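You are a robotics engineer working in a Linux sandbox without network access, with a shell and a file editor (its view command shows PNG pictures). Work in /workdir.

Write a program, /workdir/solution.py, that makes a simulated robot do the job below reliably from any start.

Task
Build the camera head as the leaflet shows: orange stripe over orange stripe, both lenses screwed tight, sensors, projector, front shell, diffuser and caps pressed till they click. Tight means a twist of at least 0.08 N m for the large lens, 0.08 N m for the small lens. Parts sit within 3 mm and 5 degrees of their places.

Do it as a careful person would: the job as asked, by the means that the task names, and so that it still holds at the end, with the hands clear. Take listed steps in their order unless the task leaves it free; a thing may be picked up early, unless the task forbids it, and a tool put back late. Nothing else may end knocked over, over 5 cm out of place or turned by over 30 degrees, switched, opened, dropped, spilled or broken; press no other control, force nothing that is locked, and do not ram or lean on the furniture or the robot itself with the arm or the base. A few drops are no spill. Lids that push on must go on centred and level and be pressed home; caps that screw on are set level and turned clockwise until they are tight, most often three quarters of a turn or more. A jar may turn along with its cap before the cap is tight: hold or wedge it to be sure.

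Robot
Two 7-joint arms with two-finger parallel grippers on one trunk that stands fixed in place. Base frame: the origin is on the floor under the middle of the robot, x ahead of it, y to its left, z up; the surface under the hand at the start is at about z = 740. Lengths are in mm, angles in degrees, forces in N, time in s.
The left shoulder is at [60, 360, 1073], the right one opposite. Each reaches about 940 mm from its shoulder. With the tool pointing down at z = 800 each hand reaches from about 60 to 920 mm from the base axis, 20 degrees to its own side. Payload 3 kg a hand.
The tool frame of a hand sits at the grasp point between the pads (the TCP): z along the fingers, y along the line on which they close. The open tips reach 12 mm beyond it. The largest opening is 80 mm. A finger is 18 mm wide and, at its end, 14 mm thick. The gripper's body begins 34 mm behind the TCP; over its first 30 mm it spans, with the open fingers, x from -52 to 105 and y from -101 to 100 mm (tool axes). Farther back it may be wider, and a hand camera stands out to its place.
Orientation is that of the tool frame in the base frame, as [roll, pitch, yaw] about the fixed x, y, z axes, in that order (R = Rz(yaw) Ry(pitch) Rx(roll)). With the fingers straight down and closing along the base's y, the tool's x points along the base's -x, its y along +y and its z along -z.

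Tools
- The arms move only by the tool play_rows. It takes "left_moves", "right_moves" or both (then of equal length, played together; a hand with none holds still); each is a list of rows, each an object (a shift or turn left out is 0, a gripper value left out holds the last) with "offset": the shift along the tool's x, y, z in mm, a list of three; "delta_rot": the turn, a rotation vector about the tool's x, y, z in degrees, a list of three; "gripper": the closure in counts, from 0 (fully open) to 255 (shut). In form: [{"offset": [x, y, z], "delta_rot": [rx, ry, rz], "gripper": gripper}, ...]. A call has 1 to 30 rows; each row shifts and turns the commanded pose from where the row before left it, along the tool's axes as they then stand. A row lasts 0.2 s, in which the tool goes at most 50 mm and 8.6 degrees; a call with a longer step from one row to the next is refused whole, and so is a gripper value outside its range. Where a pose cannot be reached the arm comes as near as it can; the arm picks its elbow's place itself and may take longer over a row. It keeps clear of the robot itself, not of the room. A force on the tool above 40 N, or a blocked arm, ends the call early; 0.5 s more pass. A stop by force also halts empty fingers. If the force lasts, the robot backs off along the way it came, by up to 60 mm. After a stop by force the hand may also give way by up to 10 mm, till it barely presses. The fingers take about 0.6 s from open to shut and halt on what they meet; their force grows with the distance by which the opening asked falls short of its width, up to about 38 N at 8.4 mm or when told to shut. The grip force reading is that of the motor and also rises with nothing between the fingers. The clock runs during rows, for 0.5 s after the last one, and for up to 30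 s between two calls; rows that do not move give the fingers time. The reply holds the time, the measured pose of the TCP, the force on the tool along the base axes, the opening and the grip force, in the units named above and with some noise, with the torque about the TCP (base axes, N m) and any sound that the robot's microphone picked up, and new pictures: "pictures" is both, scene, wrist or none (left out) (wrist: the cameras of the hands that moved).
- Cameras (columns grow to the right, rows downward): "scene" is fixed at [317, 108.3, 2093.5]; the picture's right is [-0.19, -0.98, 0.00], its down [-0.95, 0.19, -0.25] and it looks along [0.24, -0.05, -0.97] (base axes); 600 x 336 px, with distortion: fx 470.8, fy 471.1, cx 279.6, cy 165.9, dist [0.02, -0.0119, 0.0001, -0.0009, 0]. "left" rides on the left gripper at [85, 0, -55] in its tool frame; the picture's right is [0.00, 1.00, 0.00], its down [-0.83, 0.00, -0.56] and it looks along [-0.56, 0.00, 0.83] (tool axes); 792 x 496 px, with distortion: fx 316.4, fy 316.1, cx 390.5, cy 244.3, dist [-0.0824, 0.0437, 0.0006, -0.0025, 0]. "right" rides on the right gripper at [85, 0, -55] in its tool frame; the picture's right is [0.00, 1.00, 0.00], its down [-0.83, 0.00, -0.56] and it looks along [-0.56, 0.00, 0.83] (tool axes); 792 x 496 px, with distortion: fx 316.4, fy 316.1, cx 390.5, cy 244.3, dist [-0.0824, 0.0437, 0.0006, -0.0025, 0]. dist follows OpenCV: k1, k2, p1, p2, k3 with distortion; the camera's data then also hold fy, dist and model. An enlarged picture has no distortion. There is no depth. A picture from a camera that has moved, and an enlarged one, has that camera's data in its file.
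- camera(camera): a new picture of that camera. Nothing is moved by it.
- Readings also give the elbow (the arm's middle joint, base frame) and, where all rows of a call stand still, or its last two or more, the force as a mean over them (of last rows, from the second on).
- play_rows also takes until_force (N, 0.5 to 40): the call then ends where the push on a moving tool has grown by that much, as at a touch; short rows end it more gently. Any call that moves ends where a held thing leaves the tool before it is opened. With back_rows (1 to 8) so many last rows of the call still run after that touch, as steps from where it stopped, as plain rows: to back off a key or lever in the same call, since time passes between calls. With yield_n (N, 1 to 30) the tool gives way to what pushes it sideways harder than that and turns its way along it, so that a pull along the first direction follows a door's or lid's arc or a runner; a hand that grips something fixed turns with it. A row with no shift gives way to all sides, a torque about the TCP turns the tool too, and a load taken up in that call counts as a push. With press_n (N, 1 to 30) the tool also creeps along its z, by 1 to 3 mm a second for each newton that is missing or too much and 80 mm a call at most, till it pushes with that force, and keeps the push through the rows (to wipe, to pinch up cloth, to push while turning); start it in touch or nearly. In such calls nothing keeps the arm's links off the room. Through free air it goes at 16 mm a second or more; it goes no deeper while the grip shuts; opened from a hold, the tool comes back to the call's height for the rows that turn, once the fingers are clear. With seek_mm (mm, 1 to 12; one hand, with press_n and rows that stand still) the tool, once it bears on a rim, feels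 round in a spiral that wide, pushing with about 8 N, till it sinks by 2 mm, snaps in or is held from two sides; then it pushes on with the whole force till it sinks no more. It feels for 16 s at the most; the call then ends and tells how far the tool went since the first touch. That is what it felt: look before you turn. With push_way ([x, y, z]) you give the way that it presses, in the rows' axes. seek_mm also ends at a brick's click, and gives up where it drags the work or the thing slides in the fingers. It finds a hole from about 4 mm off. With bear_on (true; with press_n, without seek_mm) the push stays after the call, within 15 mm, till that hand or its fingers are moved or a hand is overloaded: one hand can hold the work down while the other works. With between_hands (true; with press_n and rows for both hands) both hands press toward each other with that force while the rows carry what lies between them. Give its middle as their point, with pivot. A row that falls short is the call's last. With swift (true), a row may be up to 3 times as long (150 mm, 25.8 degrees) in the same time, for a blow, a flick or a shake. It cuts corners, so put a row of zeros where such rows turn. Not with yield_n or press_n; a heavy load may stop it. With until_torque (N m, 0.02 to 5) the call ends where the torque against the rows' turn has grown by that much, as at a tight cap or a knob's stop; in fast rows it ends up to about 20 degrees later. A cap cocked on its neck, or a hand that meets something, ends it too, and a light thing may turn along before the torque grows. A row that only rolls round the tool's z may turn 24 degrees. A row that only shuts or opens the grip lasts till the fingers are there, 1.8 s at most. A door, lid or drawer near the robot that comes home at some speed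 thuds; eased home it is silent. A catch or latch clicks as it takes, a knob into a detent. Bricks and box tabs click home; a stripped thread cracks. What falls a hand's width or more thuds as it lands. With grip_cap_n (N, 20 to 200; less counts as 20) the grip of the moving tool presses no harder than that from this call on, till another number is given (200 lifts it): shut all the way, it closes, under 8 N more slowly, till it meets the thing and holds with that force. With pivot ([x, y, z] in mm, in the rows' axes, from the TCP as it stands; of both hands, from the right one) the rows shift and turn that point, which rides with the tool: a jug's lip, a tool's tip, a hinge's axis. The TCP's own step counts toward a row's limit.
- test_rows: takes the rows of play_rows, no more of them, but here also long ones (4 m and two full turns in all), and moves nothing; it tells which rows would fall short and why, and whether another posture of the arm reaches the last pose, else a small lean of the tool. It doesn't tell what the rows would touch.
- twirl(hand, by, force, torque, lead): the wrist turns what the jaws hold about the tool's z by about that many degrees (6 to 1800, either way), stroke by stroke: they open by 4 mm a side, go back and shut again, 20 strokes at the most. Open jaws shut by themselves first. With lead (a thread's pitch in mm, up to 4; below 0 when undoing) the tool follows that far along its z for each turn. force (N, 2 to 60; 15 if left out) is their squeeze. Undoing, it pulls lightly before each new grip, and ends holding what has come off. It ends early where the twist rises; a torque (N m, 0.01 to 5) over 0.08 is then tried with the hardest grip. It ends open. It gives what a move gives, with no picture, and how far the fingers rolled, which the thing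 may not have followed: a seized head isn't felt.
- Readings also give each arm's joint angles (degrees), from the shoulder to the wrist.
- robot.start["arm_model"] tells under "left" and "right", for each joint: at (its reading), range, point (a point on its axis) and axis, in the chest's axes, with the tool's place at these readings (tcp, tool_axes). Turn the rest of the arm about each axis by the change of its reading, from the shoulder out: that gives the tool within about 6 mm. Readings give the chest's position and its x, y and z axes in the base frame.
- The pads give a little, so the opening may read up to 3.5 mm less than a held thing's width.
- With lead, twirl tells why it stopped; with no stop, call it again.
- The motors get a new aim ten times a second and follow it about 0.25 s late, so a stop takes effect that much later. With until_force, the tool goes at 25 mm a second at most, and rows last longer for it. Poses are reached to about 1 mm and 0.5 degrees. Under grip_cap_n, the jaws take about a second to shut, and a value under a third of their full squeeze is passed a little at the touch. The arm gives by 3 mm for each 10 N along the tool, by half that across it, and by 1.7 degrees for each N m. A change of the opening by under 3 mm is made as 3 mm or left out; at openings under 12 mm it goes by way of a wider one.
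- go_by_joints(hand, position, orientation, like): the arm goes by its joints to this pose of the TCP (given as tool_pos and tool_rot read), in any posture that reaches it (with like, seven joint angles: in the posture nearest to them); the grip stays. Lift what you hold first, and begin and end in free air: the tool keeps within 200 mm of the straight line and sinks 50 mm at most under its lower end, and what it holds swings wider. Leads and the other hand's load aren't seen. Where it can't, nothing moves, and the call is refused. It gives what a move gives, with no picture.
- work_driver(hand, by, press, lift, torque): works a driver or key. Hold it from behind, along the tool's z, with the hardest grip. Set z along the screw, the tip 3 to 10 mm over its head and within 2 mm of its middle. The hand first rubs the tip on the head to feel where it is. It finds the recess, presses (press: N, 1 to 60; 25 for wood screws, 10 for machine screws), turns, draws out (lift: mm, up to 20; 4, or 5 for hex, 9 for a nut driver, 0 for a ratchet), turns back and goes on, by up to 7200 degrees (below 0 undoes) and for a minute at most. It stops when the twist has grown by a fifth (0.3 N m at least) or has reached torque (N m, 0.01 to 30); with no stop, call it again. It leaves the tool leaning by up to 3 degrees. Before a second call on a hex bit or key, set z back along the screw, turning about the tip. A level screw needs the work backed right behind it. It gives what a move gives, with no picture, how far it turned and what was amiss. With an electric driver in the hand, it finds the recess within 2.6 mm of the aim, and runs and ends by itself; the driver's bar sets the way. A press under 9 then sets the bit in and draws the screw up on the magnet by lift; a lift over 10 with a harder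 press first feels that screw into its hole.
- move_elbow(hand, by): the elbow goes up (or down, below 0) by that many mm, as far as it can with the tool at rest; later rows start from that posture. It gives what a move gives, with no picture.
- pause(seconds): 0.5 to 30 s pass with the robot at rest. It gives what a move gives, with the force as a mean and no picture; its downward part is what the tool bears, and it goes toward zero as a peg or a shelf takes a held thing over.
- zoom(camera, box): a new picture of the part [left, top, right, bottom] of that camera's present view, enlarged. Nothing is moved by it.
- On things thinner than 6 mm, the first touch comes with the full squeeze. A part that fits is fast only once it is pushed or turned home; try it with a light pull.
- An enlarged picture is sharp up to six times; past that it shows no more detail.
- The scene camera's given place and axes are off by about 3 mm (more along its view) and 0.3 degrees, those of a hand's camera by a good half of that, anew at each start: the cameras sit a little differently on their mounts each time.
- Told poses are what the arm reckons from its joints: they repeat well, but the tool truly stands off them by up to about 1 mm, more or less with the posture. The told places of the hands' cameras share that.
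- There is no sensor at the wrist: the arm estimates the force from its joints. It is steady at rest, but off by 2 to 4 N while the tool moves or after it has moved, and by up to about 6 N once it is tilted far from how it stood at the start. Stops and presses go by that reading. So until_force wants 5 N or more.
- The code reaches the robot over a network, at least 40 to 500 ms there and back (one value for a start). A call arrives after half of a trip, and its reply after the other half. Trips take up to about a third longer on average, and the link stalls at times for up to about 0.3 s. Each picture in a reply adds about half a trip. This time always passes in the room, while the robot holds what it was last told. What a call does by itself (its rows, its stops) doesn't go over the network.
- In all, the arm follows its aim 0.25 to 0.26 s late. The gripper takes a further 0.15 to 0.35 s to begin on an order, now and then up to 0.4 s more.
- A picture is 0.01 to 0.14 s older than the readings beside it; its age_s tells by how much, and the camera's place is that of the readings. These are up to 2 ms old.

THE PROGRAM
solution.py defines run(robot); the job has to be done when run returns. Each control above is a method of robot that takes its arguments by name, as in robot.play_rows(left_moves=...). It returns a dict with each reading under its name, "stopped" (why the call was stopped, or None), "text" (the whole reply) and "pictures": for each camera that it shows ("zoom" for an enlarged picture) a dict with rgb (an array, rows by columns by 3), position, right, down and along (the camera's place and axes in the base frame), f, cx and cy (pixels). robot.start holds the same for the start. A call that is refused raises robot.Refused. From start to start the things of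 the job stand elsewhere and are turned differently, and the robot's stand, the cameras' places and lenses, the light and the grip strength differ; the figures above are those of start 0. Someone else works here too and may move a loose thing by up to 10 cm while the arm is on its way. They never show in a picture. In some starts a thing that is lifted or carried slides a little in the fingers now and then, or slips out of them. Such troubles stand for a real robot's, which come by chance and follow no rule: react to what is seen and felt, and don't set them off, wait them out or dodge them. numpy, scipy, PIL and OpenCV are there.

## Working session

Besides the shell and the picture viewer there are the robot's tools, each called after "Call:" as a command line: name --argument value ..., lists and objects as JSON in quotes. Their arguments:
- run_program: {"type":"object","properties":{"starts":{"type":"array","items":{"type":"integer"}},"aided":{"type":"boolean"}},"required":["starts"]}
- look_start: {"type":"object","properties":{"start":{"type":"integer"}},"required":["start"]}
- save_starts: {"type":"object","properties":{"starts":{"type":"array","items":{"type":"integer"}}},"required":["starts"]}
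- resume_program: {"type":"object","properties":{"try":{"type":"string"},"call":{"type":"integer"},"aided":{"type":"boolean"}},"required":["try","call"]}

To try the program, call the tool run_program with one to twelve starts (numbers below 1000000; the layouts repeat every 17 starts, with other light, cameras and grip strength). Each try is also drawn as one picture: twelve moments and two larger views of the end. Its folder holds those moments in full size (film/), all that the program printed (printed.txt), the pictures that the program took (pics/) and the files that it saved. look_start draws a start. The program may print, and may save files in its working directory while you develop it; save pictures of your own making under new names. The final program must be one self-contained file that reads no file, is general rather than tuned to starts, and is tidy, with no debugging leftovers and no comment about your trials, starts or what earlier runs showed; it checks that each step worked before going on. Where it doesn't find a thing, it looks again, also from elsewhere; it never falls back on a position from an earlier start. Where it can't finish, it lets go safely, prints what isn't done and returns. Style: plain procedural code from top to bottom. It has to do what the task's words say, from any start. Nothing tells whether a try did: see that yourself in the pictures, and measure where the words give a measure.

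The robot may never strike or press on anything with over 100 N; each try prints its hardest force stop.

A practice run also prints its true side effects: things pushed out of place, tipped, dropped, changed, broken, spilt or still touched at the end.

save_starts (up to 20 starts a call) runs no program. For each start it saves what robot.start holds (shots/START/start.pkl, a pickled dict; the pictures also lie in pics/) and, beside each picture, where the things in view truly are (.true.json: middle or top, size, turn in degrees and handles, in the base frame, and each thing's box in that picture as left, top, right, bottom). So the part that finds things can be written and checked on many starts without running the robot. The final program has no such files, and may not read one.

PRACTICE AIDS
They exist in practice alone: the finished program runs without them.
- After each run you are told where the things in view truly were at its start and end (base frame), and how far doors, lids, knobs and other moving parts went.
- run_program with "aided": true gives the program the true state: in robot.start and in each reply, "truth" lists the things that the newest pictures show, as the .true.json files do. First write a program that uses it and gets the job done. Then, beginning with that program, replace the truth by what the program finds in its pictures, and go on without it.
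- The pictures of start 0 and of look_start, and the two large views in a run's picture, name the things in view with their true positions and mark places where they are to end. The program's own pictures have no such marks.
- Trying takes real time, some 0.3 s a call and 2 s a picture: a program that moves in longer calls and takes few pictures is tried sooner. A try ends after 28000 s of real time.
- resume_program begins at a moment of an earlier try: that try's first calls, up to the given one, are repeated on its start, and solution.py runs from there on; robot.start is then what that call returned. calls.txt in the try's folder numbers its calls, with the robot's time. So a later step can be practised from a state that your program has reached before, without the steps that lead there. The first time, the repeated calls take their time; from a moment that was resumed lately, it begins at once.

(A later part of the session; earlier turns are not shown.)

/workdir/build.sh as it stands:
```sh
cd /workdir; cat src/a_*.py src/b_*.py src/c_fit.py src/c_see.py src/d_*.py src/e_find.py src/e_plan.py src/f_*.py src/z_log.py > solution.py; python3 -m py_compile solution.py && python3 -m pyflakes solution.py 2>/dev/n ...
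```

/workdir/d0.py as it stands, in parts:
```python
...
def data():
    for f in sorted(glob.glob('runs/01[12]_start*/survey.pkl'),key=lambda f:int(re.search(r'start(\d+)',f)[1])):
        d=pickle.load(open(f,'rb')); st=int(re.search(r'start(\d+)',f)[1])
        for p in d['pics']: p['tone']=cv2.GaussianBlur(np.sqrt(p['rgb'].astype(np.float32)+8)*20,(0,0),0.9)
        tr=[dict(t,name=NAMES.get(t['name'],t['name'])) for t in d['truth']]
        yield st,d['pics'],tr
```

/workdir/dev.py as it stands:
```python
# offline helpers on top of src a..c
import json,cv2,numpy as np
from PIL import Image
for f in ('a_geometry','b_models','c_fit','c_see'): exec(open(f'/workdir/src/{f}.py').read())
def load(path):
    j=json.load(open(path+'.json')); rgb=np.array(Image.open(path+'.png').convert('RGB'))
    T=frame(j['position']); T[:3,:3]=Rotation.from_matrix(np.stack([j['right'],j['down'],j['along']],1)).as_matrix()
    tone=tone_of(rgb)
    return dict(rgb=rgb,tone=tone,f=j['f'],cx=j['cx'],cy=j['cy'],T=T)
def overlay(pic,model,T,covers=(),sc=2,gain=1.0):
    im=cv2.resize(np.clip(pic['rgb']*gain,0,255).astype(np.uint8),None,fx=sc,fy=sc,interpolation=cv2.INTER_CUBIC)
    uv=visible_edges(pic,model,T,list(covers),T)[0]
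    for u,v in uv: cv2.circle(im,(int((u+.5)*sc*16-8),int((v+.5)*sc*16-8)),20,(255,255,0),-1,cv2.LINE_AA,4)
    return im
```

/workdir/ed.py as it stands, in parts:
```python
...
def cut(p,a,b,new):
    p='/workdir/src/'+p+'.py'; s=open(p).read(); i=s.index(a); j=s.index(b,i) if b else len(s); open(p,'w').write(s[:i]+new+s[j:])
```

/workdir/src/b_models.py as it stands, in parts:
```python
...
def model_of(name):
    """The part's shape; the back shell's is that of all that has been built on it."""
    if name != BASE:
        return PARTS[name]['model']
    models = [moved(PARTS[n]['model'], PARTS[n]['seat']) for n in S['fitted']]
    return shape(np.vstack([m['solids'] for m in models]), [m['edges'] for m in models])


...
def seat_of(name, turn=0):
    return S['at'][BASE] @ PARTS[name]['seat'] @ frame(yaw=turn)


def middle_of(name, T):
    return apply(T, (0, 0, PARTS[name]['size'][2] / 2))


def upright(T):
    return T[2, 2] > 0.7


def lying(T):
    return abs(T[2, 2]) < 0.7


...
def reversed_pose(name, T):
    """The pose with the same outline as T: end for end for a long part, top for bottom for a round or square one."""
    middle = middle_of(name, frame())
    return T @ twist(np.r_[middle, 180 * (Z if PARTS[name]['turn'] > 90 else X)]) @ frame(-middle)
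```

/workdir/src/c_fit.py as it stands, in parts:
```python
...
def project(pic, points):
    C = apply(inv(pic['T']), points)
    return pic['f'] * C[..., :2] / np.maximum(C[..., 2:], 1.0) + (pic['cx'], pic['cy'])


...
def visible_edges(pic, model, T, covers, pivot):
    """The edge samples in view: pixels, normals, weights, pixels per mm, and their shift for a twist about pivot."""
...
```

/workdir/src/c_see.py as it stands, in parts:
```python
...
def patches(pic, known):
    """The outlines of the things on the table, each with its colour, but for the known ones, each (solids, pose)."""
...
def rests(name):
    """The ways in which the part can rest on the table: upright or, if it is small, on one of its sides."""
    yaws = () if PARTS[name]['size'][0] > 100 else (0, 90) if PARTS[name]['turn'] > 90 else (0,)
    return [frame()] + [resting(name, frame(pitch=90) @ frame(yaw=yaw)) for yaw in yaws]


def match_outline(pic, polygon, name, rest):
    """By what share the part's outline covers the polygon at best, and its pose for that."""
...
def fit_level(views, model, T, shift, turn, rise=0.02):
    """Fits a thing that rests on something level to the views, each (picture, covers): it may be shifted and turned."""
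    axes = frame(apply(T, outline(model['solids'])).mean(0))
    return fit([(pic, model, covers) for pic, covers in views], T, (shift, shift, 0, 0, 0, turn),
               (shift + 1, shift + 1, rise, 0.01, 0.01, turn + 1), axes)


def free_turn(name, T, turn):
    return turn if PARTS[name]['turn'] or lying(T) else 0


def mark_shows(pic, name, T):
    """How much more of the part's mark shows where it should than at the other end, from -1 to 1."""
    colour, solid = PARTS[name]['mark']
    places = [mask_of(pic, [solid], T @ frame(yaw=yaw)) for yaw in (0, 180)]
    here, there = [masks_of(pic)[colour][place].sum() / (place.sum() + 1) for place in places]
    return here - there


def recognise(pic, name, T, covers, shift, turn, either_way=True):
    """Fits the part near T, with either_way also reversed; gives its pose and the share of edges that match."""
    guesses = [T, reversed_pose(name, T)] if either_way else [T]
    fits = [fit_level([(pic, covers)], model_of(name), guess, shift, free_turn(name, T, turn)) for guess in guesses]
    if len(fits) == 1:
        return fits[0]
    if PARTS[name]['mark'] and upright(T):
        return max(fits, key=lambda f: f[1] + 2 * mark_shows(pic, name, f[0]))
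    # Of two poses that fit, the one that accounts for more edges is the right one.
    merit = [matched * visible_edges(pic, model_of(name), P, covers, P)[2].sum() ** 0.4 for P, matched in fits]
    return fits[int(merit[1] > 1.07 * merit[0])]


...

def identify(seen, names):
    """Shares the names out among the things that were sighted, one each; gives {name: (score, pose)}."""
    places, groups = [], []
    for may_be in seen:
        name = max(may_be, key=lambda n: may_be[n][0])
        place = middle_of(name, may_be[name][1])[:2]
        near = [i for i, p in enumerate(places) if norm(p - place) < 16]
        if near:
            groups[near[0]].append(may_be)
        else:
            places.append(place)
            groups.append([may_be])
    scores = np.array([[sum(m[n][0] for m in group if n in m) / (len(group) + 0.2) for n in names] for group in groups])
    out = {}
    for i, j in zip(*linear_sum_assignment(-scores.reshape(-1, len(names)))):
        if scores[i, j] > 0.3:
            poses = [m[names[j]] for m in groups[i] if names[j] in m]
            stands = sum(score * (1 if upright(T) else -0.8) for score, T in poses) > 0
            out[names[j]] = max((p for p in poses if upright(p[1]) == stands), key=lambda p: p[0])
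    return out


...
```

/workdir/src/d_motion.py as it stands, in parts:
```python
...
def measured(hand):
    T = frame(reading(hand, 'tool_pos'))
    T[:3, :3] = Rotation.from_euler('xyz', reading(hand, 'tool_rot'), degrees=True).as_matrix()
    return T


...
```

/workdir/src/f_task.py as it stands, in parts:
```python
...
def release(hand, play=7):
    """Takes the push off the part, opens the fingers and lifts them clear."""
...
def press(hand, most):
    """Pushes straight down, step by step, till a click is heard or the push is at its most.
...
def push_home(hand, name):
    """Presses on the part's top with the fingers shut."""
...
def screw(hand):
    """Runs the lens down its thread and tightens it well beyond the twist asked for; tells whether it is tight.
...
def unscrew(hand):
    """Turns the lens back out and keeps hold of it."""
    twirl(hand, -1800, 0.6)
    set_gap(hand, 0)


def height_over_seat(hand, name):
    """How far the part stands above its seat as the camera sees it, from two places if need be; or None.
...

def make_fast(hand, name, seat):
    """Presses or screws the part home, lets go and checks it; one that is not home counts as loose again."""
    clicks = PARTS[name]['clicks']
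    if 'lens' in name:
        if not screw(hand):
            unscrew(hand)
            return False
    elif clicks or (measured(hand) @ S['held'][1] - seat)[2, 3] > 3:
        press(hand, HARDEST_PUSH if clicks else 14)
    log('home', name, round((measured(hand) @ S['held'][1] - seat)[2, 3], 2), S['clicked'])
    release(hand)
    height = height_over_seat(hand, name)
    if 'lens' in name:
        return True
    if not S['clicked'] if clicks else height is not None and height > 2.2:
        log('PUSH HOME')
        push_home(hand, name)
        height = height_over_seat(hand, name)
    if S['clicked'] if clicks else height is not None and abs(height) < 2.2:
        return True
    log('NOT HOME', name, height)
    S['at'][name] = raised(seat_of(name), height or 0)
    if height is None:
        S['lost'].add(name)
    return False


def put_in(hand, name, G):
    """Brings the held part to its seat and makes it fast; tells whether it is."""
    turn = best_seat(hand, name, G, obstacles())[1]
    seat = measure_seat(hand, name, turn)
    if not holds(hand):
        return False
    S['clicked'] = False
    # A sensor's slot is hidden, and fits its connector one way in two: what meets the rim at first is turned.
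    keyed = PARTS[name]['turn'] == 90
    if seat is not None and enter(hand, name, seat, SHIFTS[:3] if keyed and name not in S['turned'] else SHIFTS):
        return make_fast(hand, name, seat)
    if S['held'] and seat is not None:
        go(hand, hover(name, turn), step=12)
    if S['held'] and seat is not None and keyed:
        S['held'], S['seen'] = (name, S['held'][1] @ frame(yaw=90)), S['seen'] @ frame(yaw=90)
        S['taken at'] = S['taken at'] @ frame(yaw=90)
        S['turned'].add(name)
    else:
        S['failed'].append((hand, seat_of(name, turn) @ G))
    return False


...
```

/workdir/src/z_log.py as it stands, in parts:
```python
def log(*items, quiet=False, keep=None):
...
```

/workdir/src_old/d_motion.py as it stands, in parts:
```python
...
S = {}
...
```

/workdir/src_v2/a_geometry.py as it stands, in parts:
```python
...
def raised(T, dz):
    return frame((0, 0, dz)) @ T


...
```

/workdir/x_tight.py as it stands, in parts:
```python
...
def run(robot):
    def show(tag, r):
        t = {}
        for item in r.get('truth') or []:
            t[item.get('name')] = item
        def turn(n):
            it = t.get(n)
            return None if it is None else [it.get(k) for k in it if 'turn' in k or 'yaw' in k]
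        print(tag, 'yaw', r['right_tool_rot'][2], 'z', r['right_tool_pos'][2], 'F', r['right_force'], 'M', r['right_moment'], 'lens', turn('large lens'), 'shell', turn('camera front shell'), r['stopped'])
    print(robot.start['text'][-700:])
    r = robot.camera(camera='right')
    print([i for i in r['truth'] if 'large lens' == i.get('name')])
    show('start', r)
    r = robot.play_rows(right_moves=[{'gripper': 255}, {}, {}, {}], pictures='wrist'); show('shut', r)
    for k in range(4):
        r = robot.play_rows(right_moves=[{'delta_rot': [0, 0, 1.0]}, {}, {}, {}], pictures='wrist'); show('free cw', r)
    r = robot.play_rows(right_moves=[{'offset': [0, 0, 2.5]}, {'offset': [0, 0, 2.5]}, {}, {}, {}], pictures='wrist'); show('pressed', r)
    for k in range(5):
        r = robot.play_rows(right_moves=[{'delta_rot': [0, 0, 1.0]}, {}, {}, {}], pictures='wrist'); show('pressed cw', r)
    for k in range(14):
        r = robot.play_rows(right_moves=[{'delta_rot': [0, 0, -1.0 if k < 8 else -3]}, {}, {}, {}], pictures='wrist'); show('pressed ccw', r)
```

Call:
resume_program --try "028_start139" --call 324 --aided true

```text
start 139: the program crashed; ended at 705 s after 1 calls; force stops 0; side effects: none; picture: runs/029_start139/film.png
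truly, at the start (base frame, mm): camera back shell middle [541.0, -86.0, 753.0], turned -12.0 degrees; copper heat block middle [734.0, -70.0, 746.0], turned 154.0 degrees; circuit board middle [561.0, 58.0, 747.0], turned 130.0 degrees; end bumper middle [505.0, -221.0, 762.0], turned 72.0 degrees; end bumper middle [528.0, 181.0, 762.0], turned 59.0 degrees; depth sensor middle [685.0, -8.0, 749.0], turned -178.0 degrees; dot projector middle [698.0, 160.0, 749.0], turned -119.0 degrees; colour sensor middle [754.0, 239.0, 749.0], turned -20.0 degrees; camera front shell middle [505.0, -356.0, 758.0], turned -63.0 degrees; large lens middle [582.0, -211.0, 758.0], turned -102.0 degrees; large lens cap middle [744.0, -220.0, 746.0], turned -57.0 degrees; small lens middle [683.0, -298.0, 755.0], turned -107.0 degrees; small lens cap middle [811.0, -336.0, 746.0], turned 171.0 degrees; projector diffuser middle [742.0, -277.0, 747.0], turned 78.0 degrees
truly, at the end (base frame, mm): camera back shell middle [538.0, -95.0, 753.0], turned -30.0 degrees; copper heat block middle [538.0, -94.0, 750.0], turned 150.0 degrees; circuit board middle [538.0, -95.0, 763.0], turned -29.0 degrees; end bumper middle [470.0, -56.0, 765.0], turned 150.0 degrees; end bumper middle [606.0, -133.0, 765.0], turned -29.0 degrees; depth sensor middle [505.0, -76.0, 773.0], turned 151.0 degrees; dot projector middle [538.0, -95.0, 773.0], turned -29.0 degrees; colour sensor middle [571.0, -113.0, 773.0], turned 151.0 degrees; camera front shell middle [538.0, -95.0, 772.0], turned -29.0 degrees; large lens middle [505.0, -76.0, 802.0], turned 19.0 degrees; large lens cap middle [744.0, -220.0, 746.0], turned -57.0 degrees; small lens middle [571.0, -113.0, 799.0], turned -119.0 degrees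; projector diffuser middle [742.0, -277.0, 747.0], turned 78.0 degrees; leaflet middle [918.0, -81.0, 873.0], turned -85.0 degrees
1.41, -1.25]
left_moment: [-0.23, 0.08, -0.09]
left_finger_gap: 30.4
left_grip_force: 0.0
left_joint angles: [7.7, -33.0, -24.4, 164.6, -17.8, 47.3, -0.9]
left_elbow: [-43.0, 408.2, 1378.9]
right_tool_pos: [504.1, -76.0, 811.8]
right_tool_rot: [179.9, 0.8, -152.2]
right_force: [0.2, 0.3, -0.5]
right_mean force: [0.1, 0.26, -0.43]
right_moment: [-0.01, 0.18, 0.14]
right_finger_gap: 45.4
right_grip_force: 0.1
right_joint angles: [31.8, 23.1, 0.7, 132.0, -0.5, 24.1, 5.1]
right_elbow: [229.0, -253.9, 1331.2]
chest position: [0.0, 0.1, 1073.2]
chest axes: [[1.0, 0.0, 0.0], [0.0, 1.0, 0.0], [0.0, 0.0, 1.0]]
fingers rolled: 2.0
strokes: 2
stopped: the twist at the wrist rose to the torque asked for
[{'name': 'large lens', 'centre': [505.0, -76.0, 802.0], 'size': [30.0, 30.0, 36.0], 'yaw': 19.0, 'tilt': 0, 'foot_top_z': [784.0, 820.0]}]
Traceback (most recent call last):
  File "solution.py", line 14, in run
    show('start', r)
    ~~~~^^^^^^^^^^^^
  File "solution.py", line 10, in show
    print(tag, 'yaw', r['right_tool_rot'][2], 'z', r['right_tool_pos'][2], 'F', r['right_force'], 'M', r['right_moment'], 'lens', turn('large lens'), 'shell', turn('camera front shell'), r['stopped'])
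                      ~^^^^^^^^^^^^^^^^^^
KeyError: 'right_tool_rot'
```

```bash
cd /workdir && sed -i "s/    show('start', r)//; s/    print(robot.start\['text'\]\[-700:\])//" x_tight.py && cp x_tight.py solution.py
```

```text
(no output)
```

Call:
resume_program --try "028_start139" --call 324 --aided true

```text
start 139: the program ran to its end; ended at 742 s after 26 calls; force stops 0; side effects: ch depth lens is still touched; picture: runs/030_start139/film.png
truly, at the start (base frame, mm): camera back shell middle [541.0, -86.0, 753.0], turned -12.0 degrees; copper heat block middle [734.0, -70.0, 746.0], turned 154.0 degrees; circuit board middle [561.0, 58.0, 747.0], turned 130.0 degrees; end bumper middle [505.0, -221.0, 762.0], turned 72.0 degrees; end bumper middle [528.0, 181.0, 762.0], turned 59.0 degrees; depth sensor middle [685.0, -8.0, 749.0], turned -178.0 degrees; dot projector middle [698.0, 160.0, 749.0], turned -119.0 degrees; colour sensor middle [754.0, 239.0, 749.0], turned -20.0 degrees; camera front shell middle [505.0, -356.0, 758.0], turned -63.0 degrees; large lens middle [582.0, -211.0, 758.0], turned -102.0 degrees; large lens cap middle [744.0, -220.0, 746.0], turned -57.0 degrees; small lens middle [683.0, -298.0, 755.0], turned -107.0 degrees; small lens cap middle [811.0, -336.0, 746.0], turned 171.0 degrees; projector diffuser middle [742.0, -277.0, 747.0], turned 78.0 degrees
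truly, at the end (base frame, mm): camera back shell middle [538.0, -95.0, 753.0], turned -32.0 degrees; end bumper middle [471.0, -54.0, 765.0], turned 148.0 degrees; end bumper middle [605.0, -136.0, 765.0], turned -31.0 degrees; dot projector middle [538.0, -95.0, 773.0], turned -32.0 degrees; camera front shell middle [538.0, -95.0, 772.0], turned -32.0 degrees; large lens middle [506.0, -75.0, 802.0], turned 40.0 degrees; large lens cap middle [744.0, -220.0, 746.0], turned -57.0 degrees; small lens middle [570.0, -115.0, 799.0], turned -122.0 degrees; leaflet middle [918.0, -81.0, 873.0], turned -85.0 degrees
ll [-29.0] None
free cw yaw -152.7 z 811.8 F [0.1, 0.3, 0.1] M [-0.07, 0.17, 0.28] lens [18.0] shell [-29.0] None
free cw yaw -153.3 z 811.8 F [0.1, 0.3, 0.2] M [-0.1, 0.1, 0.3] lens [18.0] shell [-30.0] None
free cw yaw -154.3 z 811.8 F [0.6, -0.2, -0.2] M [0.03, 0.07, 0.33] lens [17.0] shell [-31.0] None
free cw yaw -155.2 z 811.8 F [0.6, 0.9, 0.3] M [-0.06, 0.11, 0.45] lens [16.0] shell [-32.0] None
pressed yaw -155.3 z 811.7 F [-3.5, -2.4, 12.1] M [-0.11, 0.18, 0.44] lens [16.0] shell [-32.0] None
pressed cw yaw -156.1 z 811.7 F [-3.3, -2.1, 11.9] M [-0.25, 0.02, 0.5] lens [16.0] shell [-32.0] None
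pressed cw yaw -156.7 z 811.7 F [-4.1, -2.1, 12.3] M [-0.38, -0.11, 0.6] lens [16.0] shell [-32.0] None
pressed cw yaw -158.1 z 811.6 F [-2.0, -0.7, 10.9] M [-0.21, 0.03, 0.63] lens [16.0] shell [-32.0] None
pressed cw yaw -158.7 z 811.5 F [-2.0, -0.7, 11.0] M [-0.14, 0.07, 0.61] lens [16.0] shell [-32.0] None
pressed cw yaw -160.0 z 811.4 F [-2.0, -0.2, 10.5] M [-0.23, 0.06, 0.64] lens [16.0] shell [-32.0] None
pressed ccw yaw -160.0 z 811.4 F [-3.2, -0.2, 10.9] M [-0.21, -0.12, 0.18] lens [16.0] shell [-32.0] None
pressed ccw yaw -159.3 z 811.4 F [-2.9, 0.0, 11.2] M [-0.05, 0.01, -0.03] lens [16.0] shell [-32.0] None
pressed ccw yaw -158.6 z 811.4 F [-3.1, 0.0, 10.8] M [-0.27, 0.01, -0.16] lens [17.0] shell [-32.0] None
pressed ccw yaw -157.4 z 811.4 F [-3.2, -0.3, 11.4] M [-0.18, -0.05, -0.19] lens [18.0] shell [-32.0] None
pressed ccw yaw -156.1 z 811.4 F [-2.9, -0.5, 11.9] M [-0.26, 0.06, -0.07] lens [19.0] shell [-32.0] None
pressed ccw yaw -155.4 z 811.4 F [-3.8, -0.7, 11.5] M [-0.02, 0.02, -0.04] lens [20.0] shell [-32.0] None
pressed ccw yaw -154.3 z 811.2 F [-4.1, 0.1, 11.3] M [-0.05, -0.1, -0.19] lens [21.0] shell [-32.0] None
pressed ccw yaw -153.5 z 811.2 F [-4.2, 0.3, 11.3] M [-0.07, -0.01, -0.11] lens [22.0] shell [-32.0] None
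pressed ccw yaw -150.1 z 811.2 F [-3.7, 0.0, 11.5] M [-0.09, 0.03, -0.08] lens [25.0] shell [-32.0] None
pressed ccw yaw -147.3 z 811.2 F [-2.9, -0.4, 11.5] M [-0.12, 0.06, -0.05] lens [28.0] shell [-32.0] None
pressed ccw yaw -144.1 z 811.2 F [-2.6, -0.2, 11.5] M [0.09, -0.05, 0.09] lens [31.0] shell [-32.0] None
pressed ccw yaw -141.3 z 811.2 F [-1.8, -0.5, 10.8] M [-0.2, 0.08, 0.1] lens [34.0] shell [-32.0] None
pressed ccw yaw -138.2 z 811.2 F [-2.6, 0.6, 11.2] M [-0.05, -0.05, 0.12] lens [37.0] shell [-32.0] None
pressed ccw yaw -135.3 z 811.2 F [-2.9, 0.2, 11.2] M [-0.04, 0.13, 0.02] lens [40.0] shell [-32.0] None
```

```bash
cd /workdir && sh build.sh && cat k.py | head -40; cat k4.py; sed -n '/===== front shell/,/===== second/p' runs/028_start142/log.txt | cut -c1-150 | head -32
```

```text
# k.py run n [names...]: overlay of kept pictures
import sys,pickle
exec(open('/workdir/dev.py').read())
def kept(run,n):
    pic,st=pickle.load(open(f'/workdir/runs/{run}/kept{n}.pkl','rb'))
    if 'rgb' not in pic:
        import glob
        pic['rgb']=np.array(Image.open(sorted(glob.glob(f'/workdir/runs/{run}/pics/*_zoom.png'),key=lambda f:int(f.split('/')[-1].split('_')[0]))[int(n)-1]).convert('RGB'))
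    pic['tone']=tone_of(pic['rgb'])
    S.update(st); return pic
for f in ('d_motion','e_find','e_plan'): exec(open(f'/workdir/src/{f}.py').read())
def log(*a,**k): pass
if __name__=='__main__':
    ims=[]
    for n in sys.argv[2].split(','):
        pic=kept(sys.argv[1],n); im=None
        for name in sys.argv[3:]:
            T=S['at'][name] if name in S['at'] else seat_of(name)
            o=overlay(pic,model_of(name),T,covers(pic,name),sc=1); im=o if im is None else np.maximum(im,o)
            print(n,name,len(visible_edges(pic,model_of(name),T,covers(pic,name),T)[0]))
        ims.append(cv2.resize((pic['rgb'] if im is None else im)[::-1,::-1],(640,400)))
    while len(ims)%2: ims.append(ims[0]*0)
    Image.fromarray(np.vstack([np.hstack(ims[i:i+2]) for i in range(0,len(ims),2)])).save('pics/a.png')
# k4.py run name:n ... fitted overlays, cropped round the part
import sys
argv=sys.argv; sys.argv=['x']; __name__='lib'
exec(open('/workdir/k.py').read())
ims=[]
for a in argv[2:]:
    name,n=a.split(':'); pic=kept(argv[1],n); T=S['at'][name]
    if name=='diffuser': T=frame(np.r_[433,-38,749]-middle_of(name,T))@T
    fits=[fit_level([(pic,covers(pic,name))],model_of(name),frame(T[:3,1]*dy)@G,12,free_turn(name,T,16)) for G in (T,reversed_pose(name,T)) for dx,dy in ((0,0),(0,20),(0,-20),(0,35),(0,-35))]
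    print(a,[round(float(m),2) for _,m in fits]); T2,m=max(fits,key=lambda f:f[1])
    im=overlay(pic,model_of(name),T2,covers(pic,name),sc=2,gain=1.5); uv=project(pic,apply(T2,outline(solids_of(name))))*2
    c=(uv.max(0)+uv.min(0))/2; h=int(np.ptp(uv,axis=0).max()*.62)
    ims.append(cv2.resize(cv2.getRectSubPix(im,(2*h,2*h),tuple(c)),(330,330),interpolation=cv2.INTER_AREA)[::-1,::-1])
while len(ims)%4: ims.append(ims[0]*0)
Image.fromarray(np.vstack([np.hstack(ims[i:i+4]) for i in range(0,len(ims),4)])).save('pics/a.png')
404 ===== front shell [44 62 -12 56 11 64 -59] [-37 -33 26 164 19 48 -28]
404 plan front shell True 6.9 right (180, 0)
416 inspect front shell 0.89 (604.4 -296.8 740.0 y-119.2) [-0.8 -1.2 0.1] #61
422 at grip True [0.07 0.34 -0.6] #62
426 gripped 53.8 28.2
426 in hand 0.79 0.79 [0.27 0.14 -0.18] #63
433 inspect back shell 0.89 (682.0 -81.8 740.0 y-92.8) [-1.1 0.6 0] #64
436 inspect back shell 0.88 (682.5 -82.2 740.0 y-92.8) [0.4 0.4 0] #65
436 seat 0.88 [-0.3 -0.25 -0.33 0.04] #65
440 in hand 0.85 0.84 [0.29 0.01 -0.2] #66
446 touch (0, 0) 1.32 [-0.05 0.78] [-0.55 0.08] [-1 -0.9 0.6] False
453 pressed [-3.4 -3.1 20.6] 11.8 True
453 home front shell -0.08 True
459 seated front shell 0.96 0.4 -0.75 (679.6 -80.1 740.0 y-92.6) #67
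462 seated front shell 0.0 0.36 -1.57 (679.6 -80.1 740.0 y-92.6) #68
462 ===== first bumper [18 -36 -36 164 -27 50 6] [0 47 34 89 -31 53 -43]
470 look 609.5703690543786 -80.10090423188201 #69
480 look 649.5703690543786 49.89909576811799 #70
480 found back shell 0.88 (681.7 -82.1 740.0 y-92.1) 2
485 inspect back shell 0.83 (681.6 -82.3 740.0 y-92.9) [0.2 -0.1 -0.8] #71
485 stripe 0.234 #71
485 plan first bumper True 18.3 left (180, 0)
491 inspect first bumper 0.99 (667.7 243.6 740.0 y131.1) [-0.2 0.3 -0.2] #72
498 at grip True [-0.05 0.06 0.52] #73
501 gripped 47.6 27.8
501 in hand 0.9 0.97 [0.1 -0.06 -0.59] #74
508 inspect back shell 0.85 (681.2 -82.5 740.0 y-92.8) [0.2 -0.4 0.1] #75
511 seat 0.89 [-0.13 -0.03 0.38 -0.08] #76
511 in hand 0.94 0.94 [0.03 -0.07 0.35] #77
519 touch (0, 0) 41.23 [0.51 -0.14] [0.71 -0.14] [0.7 -1.2 1.3] False
523 touch (0, 0.7) 41.13 [0.31 -0.1] [0.61 -0.2] [-1 0.2 1.5] False
530 touch (0, -0.7) 10.93 [0.71 -0.37] [0.31 -0.07] [0.8 -0.8 2.2] False
```

```bash
cd /workdir && python3 k.py 028_start142 67,68 "front shell"
```

```text
67 front shell 206
68 front shell 166
```

View /workdir/pics/a.png

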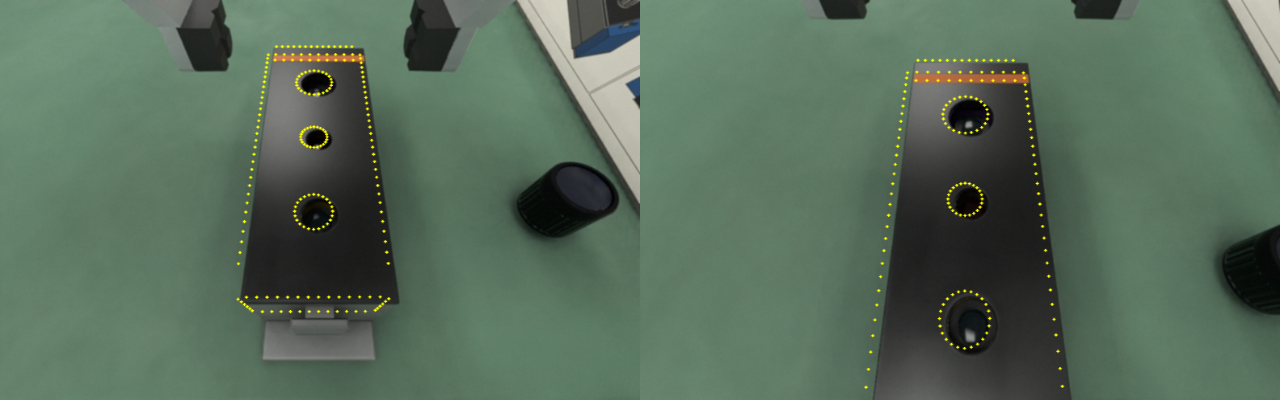

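```bash
cd /workdir && cat ed.py d0.py d2.py dev.py
```

```text
def sub(p,a,b):
    p='/workdir/src/'+p+'.py'; s=open(p).read(); assert s.count(a)>=1,(p,a); open(p,'w').write(s.replace(a,b))
def cut(p,a,b,new):
    p='/workdir/src/'+p+'.py'; s=open(p).read(); i=s.index(a); j=s.index(b,i) if b else len(s); open(p,'w').write(s[:i]+new+s[j:])
from dev import *
import glob,pickle,re
exec(open('src/d_motion.py').read())
np.set_printoptions(suppress=True,linewidth=170)
NAMES={'camera back shell':'back shell','copper heat block':'heat block','camera front shell':'front shell','large lens cap':'large cap','small lens cap':'small cap','projector diffuser':'diffuser'}
def data():
    for f in sorted(glob.glob('runs/01[12]_start*/survey.pkl'),key=lambda f:int(re.search(r'start(\d+)',f)[1])):
        d=pickle.load(open(f,'rb')); st=int(re.search(r'start(\d+)',f)[1])
        for p in d['pics']: p['tone']=cv2.GaussianBlur(np.sqrt(p['rgb'].astype(np.float32)+8)*20,(0,0),0.9)
        tr=[dict(t,name=NAMES.get(t['name'],t['name'])) for t in d['truth']]
        yield st,d['pics'],tr
from d0 import *
import time,sys
S['fitted']=[BASE]
t0=time.time(); out={}
for st,pics,tr in data():
    seen=[]; paper=[]
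    for p in pics:
        seen+=sightings(p,list(PARTS)); paper+=white_edge(p)
    got=identify(seen,list(PARTS)); msg=[]
    for name in PARTS:
        if name not in got: msg.append('MISSING '+name); continue
        sc,T=got[name]; c=middle_of(name,T)
        t=min([t for t in tr if t['name']==name or 'bumper' in name and 'bumper' in t['name']],key=lambda t:norm(c[:2]-t['centre'][:2]))
        d=norm(c[:2]-t['centre'][:2]); per=PARTS[name]['turn']
        dy=wrap(yaw_of(T)-t['yaw'],per) if per else 0
        ly=(not upright(T))!=(t['name']=='small lens' and t['centre'][2]<753)
        if d>6 or abs(dy)>5 or ly or sc<.62: msg.append(f'{name} s={sc:.2f} d={d:.0f} dy={dy:.0f} {"LY" if ly else ""}')
    P=leaflet_points(paper); F=P[:45]
    lf=[t for t in tr if t['name']=='leaflet']
    print(st,msg,len(P),F[0,:2].round(),F[-1,:2].round(),round(norm(F[0]-F[-1])),F.mean(0)[:2].round(),round(np.degrees(np.arctan2(*(F[0]-F[-1])[1::-1]))), (np.round(lf[0]['centre'][:2]),round(lf[0]['yaw'])) if lf else '')
    out[st]=({n:got[n][1] for n in got},P)
pickle.dump(out,open('layouts.pkl','wb'))
print(time.time()-t0)
# offline helpers on top of src a..c
import json,cv2,numpy as np
from PIL import Image
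for f in ('a_geometry','b_models','c_fit','c_see'): exec(open(f'/workdir/src/{f}.py').read())
def load(path):
    j=json.load(open(path+'.json')); rgb=np.array(Image.open(path+'.png').convert('RGB'))
    T=frame(j['position']); T[:3,:3]=Rotation.from_matrix(np.stack([j['right'],j['down'],j['along']],1)).as_matrix()
    tone=tone_of(rgb)
    return dict(rgb=rgb,tone=tone,f=j['f'],cx=j['cx'],cy=j['cy'],T=T)
def overlay(pic,model,T,covers=(),sc=2,gain=1.0):
    im=cv2.resize(np.clip(pic['rgb']*gain,0,255).astype(np.uint8),None,fx=sc,fy=sc,interpolation=cv2.INTER_CUBIC)
    uv=visible_edges(pic,model,T,list(covers),T)[0]
    for u,v in uv: cv2.circle(im,(int((u+.5)*sc*16-8),int((v+.5)*sc*16-8)),20,(255,255,0),-1,cv2.LINE_AA,4)
    return im
```

```bash
cd /workdir && sed -i "s/p\['tone'\]=cv2.GaussianBlur(np.sqrt(p\['rgb'\].astype(np.float32)+8)\*20,(0,0),0.9)/p['tone']=tone_of(p['rgb'])/" d0.py && grep -n tone d0.py && time python3 d2.py | cut -c1-150
```

```text
9:        for p in d['pics']: p['tone']=tone_of(p['rgb'])
0 ['small lens s=0.54 d=2 dy=0 '] 1848 [ 896. -148.] [900. 283.] 431 [898.  67.] -90 
1 [] 1848 [ 805. -148.] [813. 279.] 427 [809.  66.] -91 
2 ['small lens s=0.62 d=3 dy=0 '] 1848 [ 854. -309.] [862. 118.] 427 [858. -96.] -91 
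3 [] 1848 [ 838. -299.] [801. 123.] 423 [820. -88.] -85 
4 [] 1848 [ 820. -377.] [824.  51.] 428 [ 822. -163.] -90 
5 ['small lens s=0.60 d=0 dy=0 '] 1848 [ 836. -298.] [832. 130.] 428 [834. -84.] -89 
6 [] 1848 [ 851. -184.] [899. 238.] 425 [875.  27.] -96 (array([974.,  20.]), -96)
7 [] 1848 [ 859. -454.] [825. -26.] 429 [ 842. -240.] -86 
9 ['colour sensor s=0.82 d=5 dy=2 LY'] 1848 [ 873. -264.] [896. 160.] 425 [885. -52.] -93 
10 ['small lens s=0.54 d=2 dy=0 '] 1848 [ 840. -254.] [818. 178.] 433 [829. -38.] -87 (array([927., -35.]), -87)
11 [] 1848 [ 905. -328.] [857.  93.] 424 [ 881. -117.] -84 
12 [] 1848 [ 770. -434.] [857.  -7.] 435 [ 814. -220.] -102 (array([ 911., -239.]), -101)
13 [] 1848 [ 788. -347.] [880.  67.] 425 [ 834. -140.] -103 
14 [] 1848 [ 809. -244.] [854. 184.] 430 [831. -30.] -96 (array([926., -44.]), -96)
15 ['back shell s=0.87 d=7 dy=-0 '] 1848 [ 868. -242.] [853. 183.] 426 [861. -30.] -88 
16 ['dot projector s=0.88 d=7 dy=-4 '] 1848 [ 867. -105.] [878. 315.] 421 [872. 105.] -92 
53.02474045753479
real	0m53.525s
user	0m53.968s
sys	0m0.636s
```

```bash
cd /workdir && cat > d6.py <<'EOF'
from d0 import *
import sys
S['fitted']=[BASE]
want={9:'colour sensor',16:'dot projector',15:'back shell'}
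ims=[]
for st,pics,tr in data():
    if st not in want: continue
    name=want[st]; t=[t for t in tr if t['name']==name][0]; print(st,t['centre'],t['yaw'])
    for k,p in enumerate(pics):
        for polygon,colour in patches(p,()):
            if colour!=PARTS[name]['colour']: continue
            for rest in rests(name):
                ov,T=match_outline(p,polygon,name,rest)
                if ov<.6: continue
                T,m=recognise(p,name,T,[p['fingers']],2,14 if lying(T) else 5,lying(T) or PARTS[name]['mark'])
                print('  ',k,upright(T),round(ov,2),round(m,2),middle_of(name,T).round(),p['T'][:3,3].round())
                if name!=BASE:
                    im=overlay(p,model_of(name),T,[],sc=6); c=project(p,middle_of(name,T))*6
                    ims.append(cv2.getRectSubPix(im,(300,300),tuple(c))[::-1,::-1])
while len(ims)%4: ims.append(ims[0]*0)
Image.fromarray(np.vstack([np.hstack(ims[i:i+4]) for i in range(0,len(ims),4)])).save('pics/a.png')
EOF
python3 d6.py
```

```text
9 [893.0, 366.0, 749.0] -62.0
   0 True 0.87 0.92 [890. 365. 749.] [ 690.  200. 1070.]
   0 False 0.85 0.96 [888. 364. 752.] [ 690.  200. 1070.]
15 [593.0, -28.0, 753.0] -86.0
   2 True 0.97 0.9 [593. -35. 754.] [ 400.  200. 1072.]
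   4 True 0.88 0.29 [ 540. -255.  754.] [ 551. -330. 1072.]
   4 True 0.79 0.3 [ 538. -262.  754.] [ 551. -330. 1072.]
   4 True 0.97 0.76 [591. -32. 753.] [ 551. -330. 1072.]
   5 True 0.83 0.34 [ 549. -258.  753.] [ 401. -201. 1071.]
   5 True 0.78 0.37 [ 550. -272.  754.] [ 401. -201. 1071.]
   5 True 0.95 0.81 [588. -31. 753.] [ 401. -201. 1071.]
16 [831.0, 145.0, 749.0] -109.0
   0 True 0.82 0.9 [828. 146. 749.] [ 690.  200. 1071.]
   0 False 0.75 0.96 [825. 147. 752.] [ 690.  200. 1071.]
   1 True 0.89 0.98 [824. 146. 749.] [ 550.  331. 1071.]
   1 False 0.88 0.67 [819. 149. 752.] [ 550.  331. 1071.]
   4 False 0.6 0.56 [ 687. -344.  752.] [ 550. -330. 1070.]
```

View /workdir/pics/a.png

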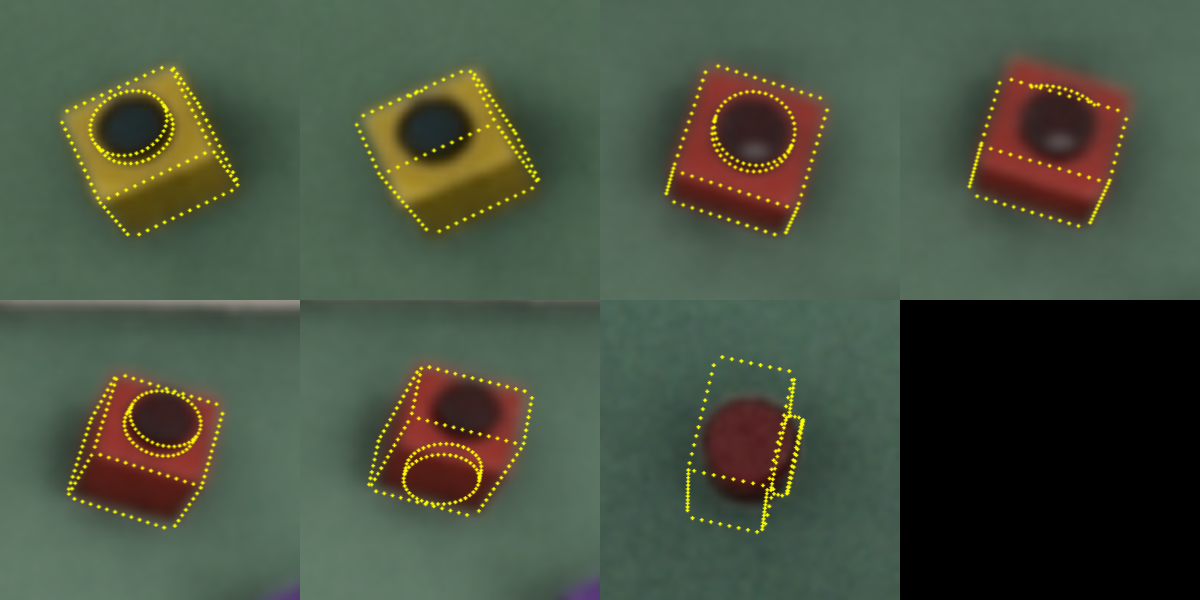

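```bash
cd /workdir && cat regs.py | head -40; python3 - <<'EOF'
from ed import *
cut('c_see','def recognise(','def identify(','''def merit(pic, name, T, matched, covers):
    """Of two poses that fit, the one that accounts for more edges is the right one."""
    return matched * visible_edges(pic, model_of(name), T, covers, T)[2].sum() ** 0.4


def recognise(pic, name, T, covers, shift, turn, either_way=True):
    """Fits the part near T, with either_way also reversed; gives its pose and the share of edges that match."""
    guesses = [T, reversed_pose(name, T)] if either_way else [T]
    fits = [fit_level([(pic, covers)], model_of(name), guess, shift, free_turn(name, T, turn)) for guess in guesses]
    if len(fits) == 1:
        return fits[0]
    if PARTS[name]['mark'] and upright(T):
        return max(fits, key=lambda f: f[1] + 2 * mark_shows(pic, name, f[0]))
    return fits[int(merit(pic, name, *fits[1], covers) > 1.07 * merit(pic, name, *fits[0], covers))]


def sightings(pic, names, known=()):
    """For each thing in the picture, which of these parts it may be: {name: (score, pose)}."""
    out, covers = [], [pic['fingers'], *known]
    for polygon, colour in patches(pic, known):
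        may_be = {}
        for name in names:
            best = 0.0
            for rest in rests(name) if PARTS[name]['colour'] == colour or name == BASE else ():
                overlap, T = match_outline(pic, polygon, name, rest)
                if overlap > (0.85 if PARTS[name]['colour'] == 'grey' else 0.62):
                    T, matched = recognise(pic, name, T, covers, 2, 14 if lying(T) else 5, lying(T) or PARTS[name]['mark'])
                    worth = overlap * merit(pic, name, T, matched, covers)
                    if overlap * matched > 0.3 and worth > best:
                        best, may_be[name] = worth, (overlap * matched, T)
        if may_be:
            out.append(may_be)
    return out


''')
EOF
python3 d2.py | cut -c1-70
```

```text
import pickle,numpy as np
a,b=[pickle.load(open(f'/tmp/reg{i}.pkl','rb')) for i in (0,1)]
for n in a:
    r=np.array(a[n]+b.get(n,[])); print(f'{n:14}',len(r),'old',np.percentile(r[:,0],[0,50]).round(2),'new',np.percentile(r[:,1],[0,10,50]).round(2),'err',np.percentile(r[:,2],[90,100]).round(2),'false',np.percentile(r[:,3],[50,100]).round(2))
0 ['small lens s=0.54 d=2 dy=0 '] 1848 [ 896. -148.] [900. 283.] 431 [
1 [] 1848 [ 805. -148.] [813. 279.] 427 [809.  66.] -91 
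2 ['small lens s=0.62 d=3 dy=0 '] 1848 [ 854. -309.] [862. 118.] 427 [
3 [] 1848 [ 838. -299.] [801. 123.] 423 [820. -88.] -85 
4 [] 1848 [ 820. -377.] [824.  51.] 428 [ 822. -163.] -90 
5 ['small lens s=0.60 d=0 dy=0 '] 1848 [ 836. -298.] [832. 130.] 428 [
6 [] 1848 [ 851. -184.] [899. 238.] 425 [875.  27.] -96 (array([974., 
7 [] 1848 [ 859. -454.] [825. -26.] 429 [ 842. -240.] -86 
9 [] 1848 [ 873. -264.] [896. 160.] 425 [885. -52.] -93 
10 ['small lens s=0.54 d=2 dy=0 '] 1848 [ 840. -254.] [818. 178.] 433 
11 [] 1848 [ 905. -328.] [857.  93.] 424 [ 881. -117.] -84 
12 [] 1848 [ 770. -434.] [857.  -7.] 435 [ 814. -220.] -102 (array([ 9
13 [] 1848 [ 788. -347.] [880.  67.] 425 [ 834. -140.] -103 
14 [] 1848 [ 809. -244.] [854. 184.] 430 [831. -30.] -96 (array([926.,
15 ['back shell s=0.87 d=7 dy=-0 '] 1848 [ 868. -242.] [853. 183.] 426
16 ['dot projector s=0.88 d=7 dy=-4 '] 1848 [ 867. -105.] [878. 315.] 
51.26606774330139
```

```bash
cd /workdir && python3 - <<'EOF'
from ed import *
cut('f_task','def make_fast(','def put_in(','''def make_fast(hand, name, seat):
    """Presses or screws the part home, lets go and checks it; one that is not home counts as loose again."""
    clicks = PARTS[name]['clicks']
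    if 'lens' in name:
        if not screw(hand):
            unscrew(hand)
            return False
        release(hand)
        height_over_seat(hand, name)
        return True
    if clicks or (measured(hand) @ S['held'][1] - seat)[2, 3] > 3:
        press(hand, HARDEST_PUSH if clicks else 14)
    log('home', name, round((measured(hand) @ S['held'][1] - seat)[2, 3], 2), S['clicked'])
    release(hand)
    for pushed in (False, True):
        if clicks and S['clicked']:
            return True
        height = height_over_seat(hand, name)
        if not clicks and height is not None and abs(height) < 2.2:
            return True
        if pushed or not clicks and (height or 0) <= 0:
            break
        log('PUSH HOME')
        push_home(hand, name)
    log('NOT HOME', name, height)
    S['at'][name] = raised(seat_of(name), height or 0)
    if height is None:
        S['lost'].add(name)
    return False


''')
EOF
sh build.sh
```

```text
(no output)
```

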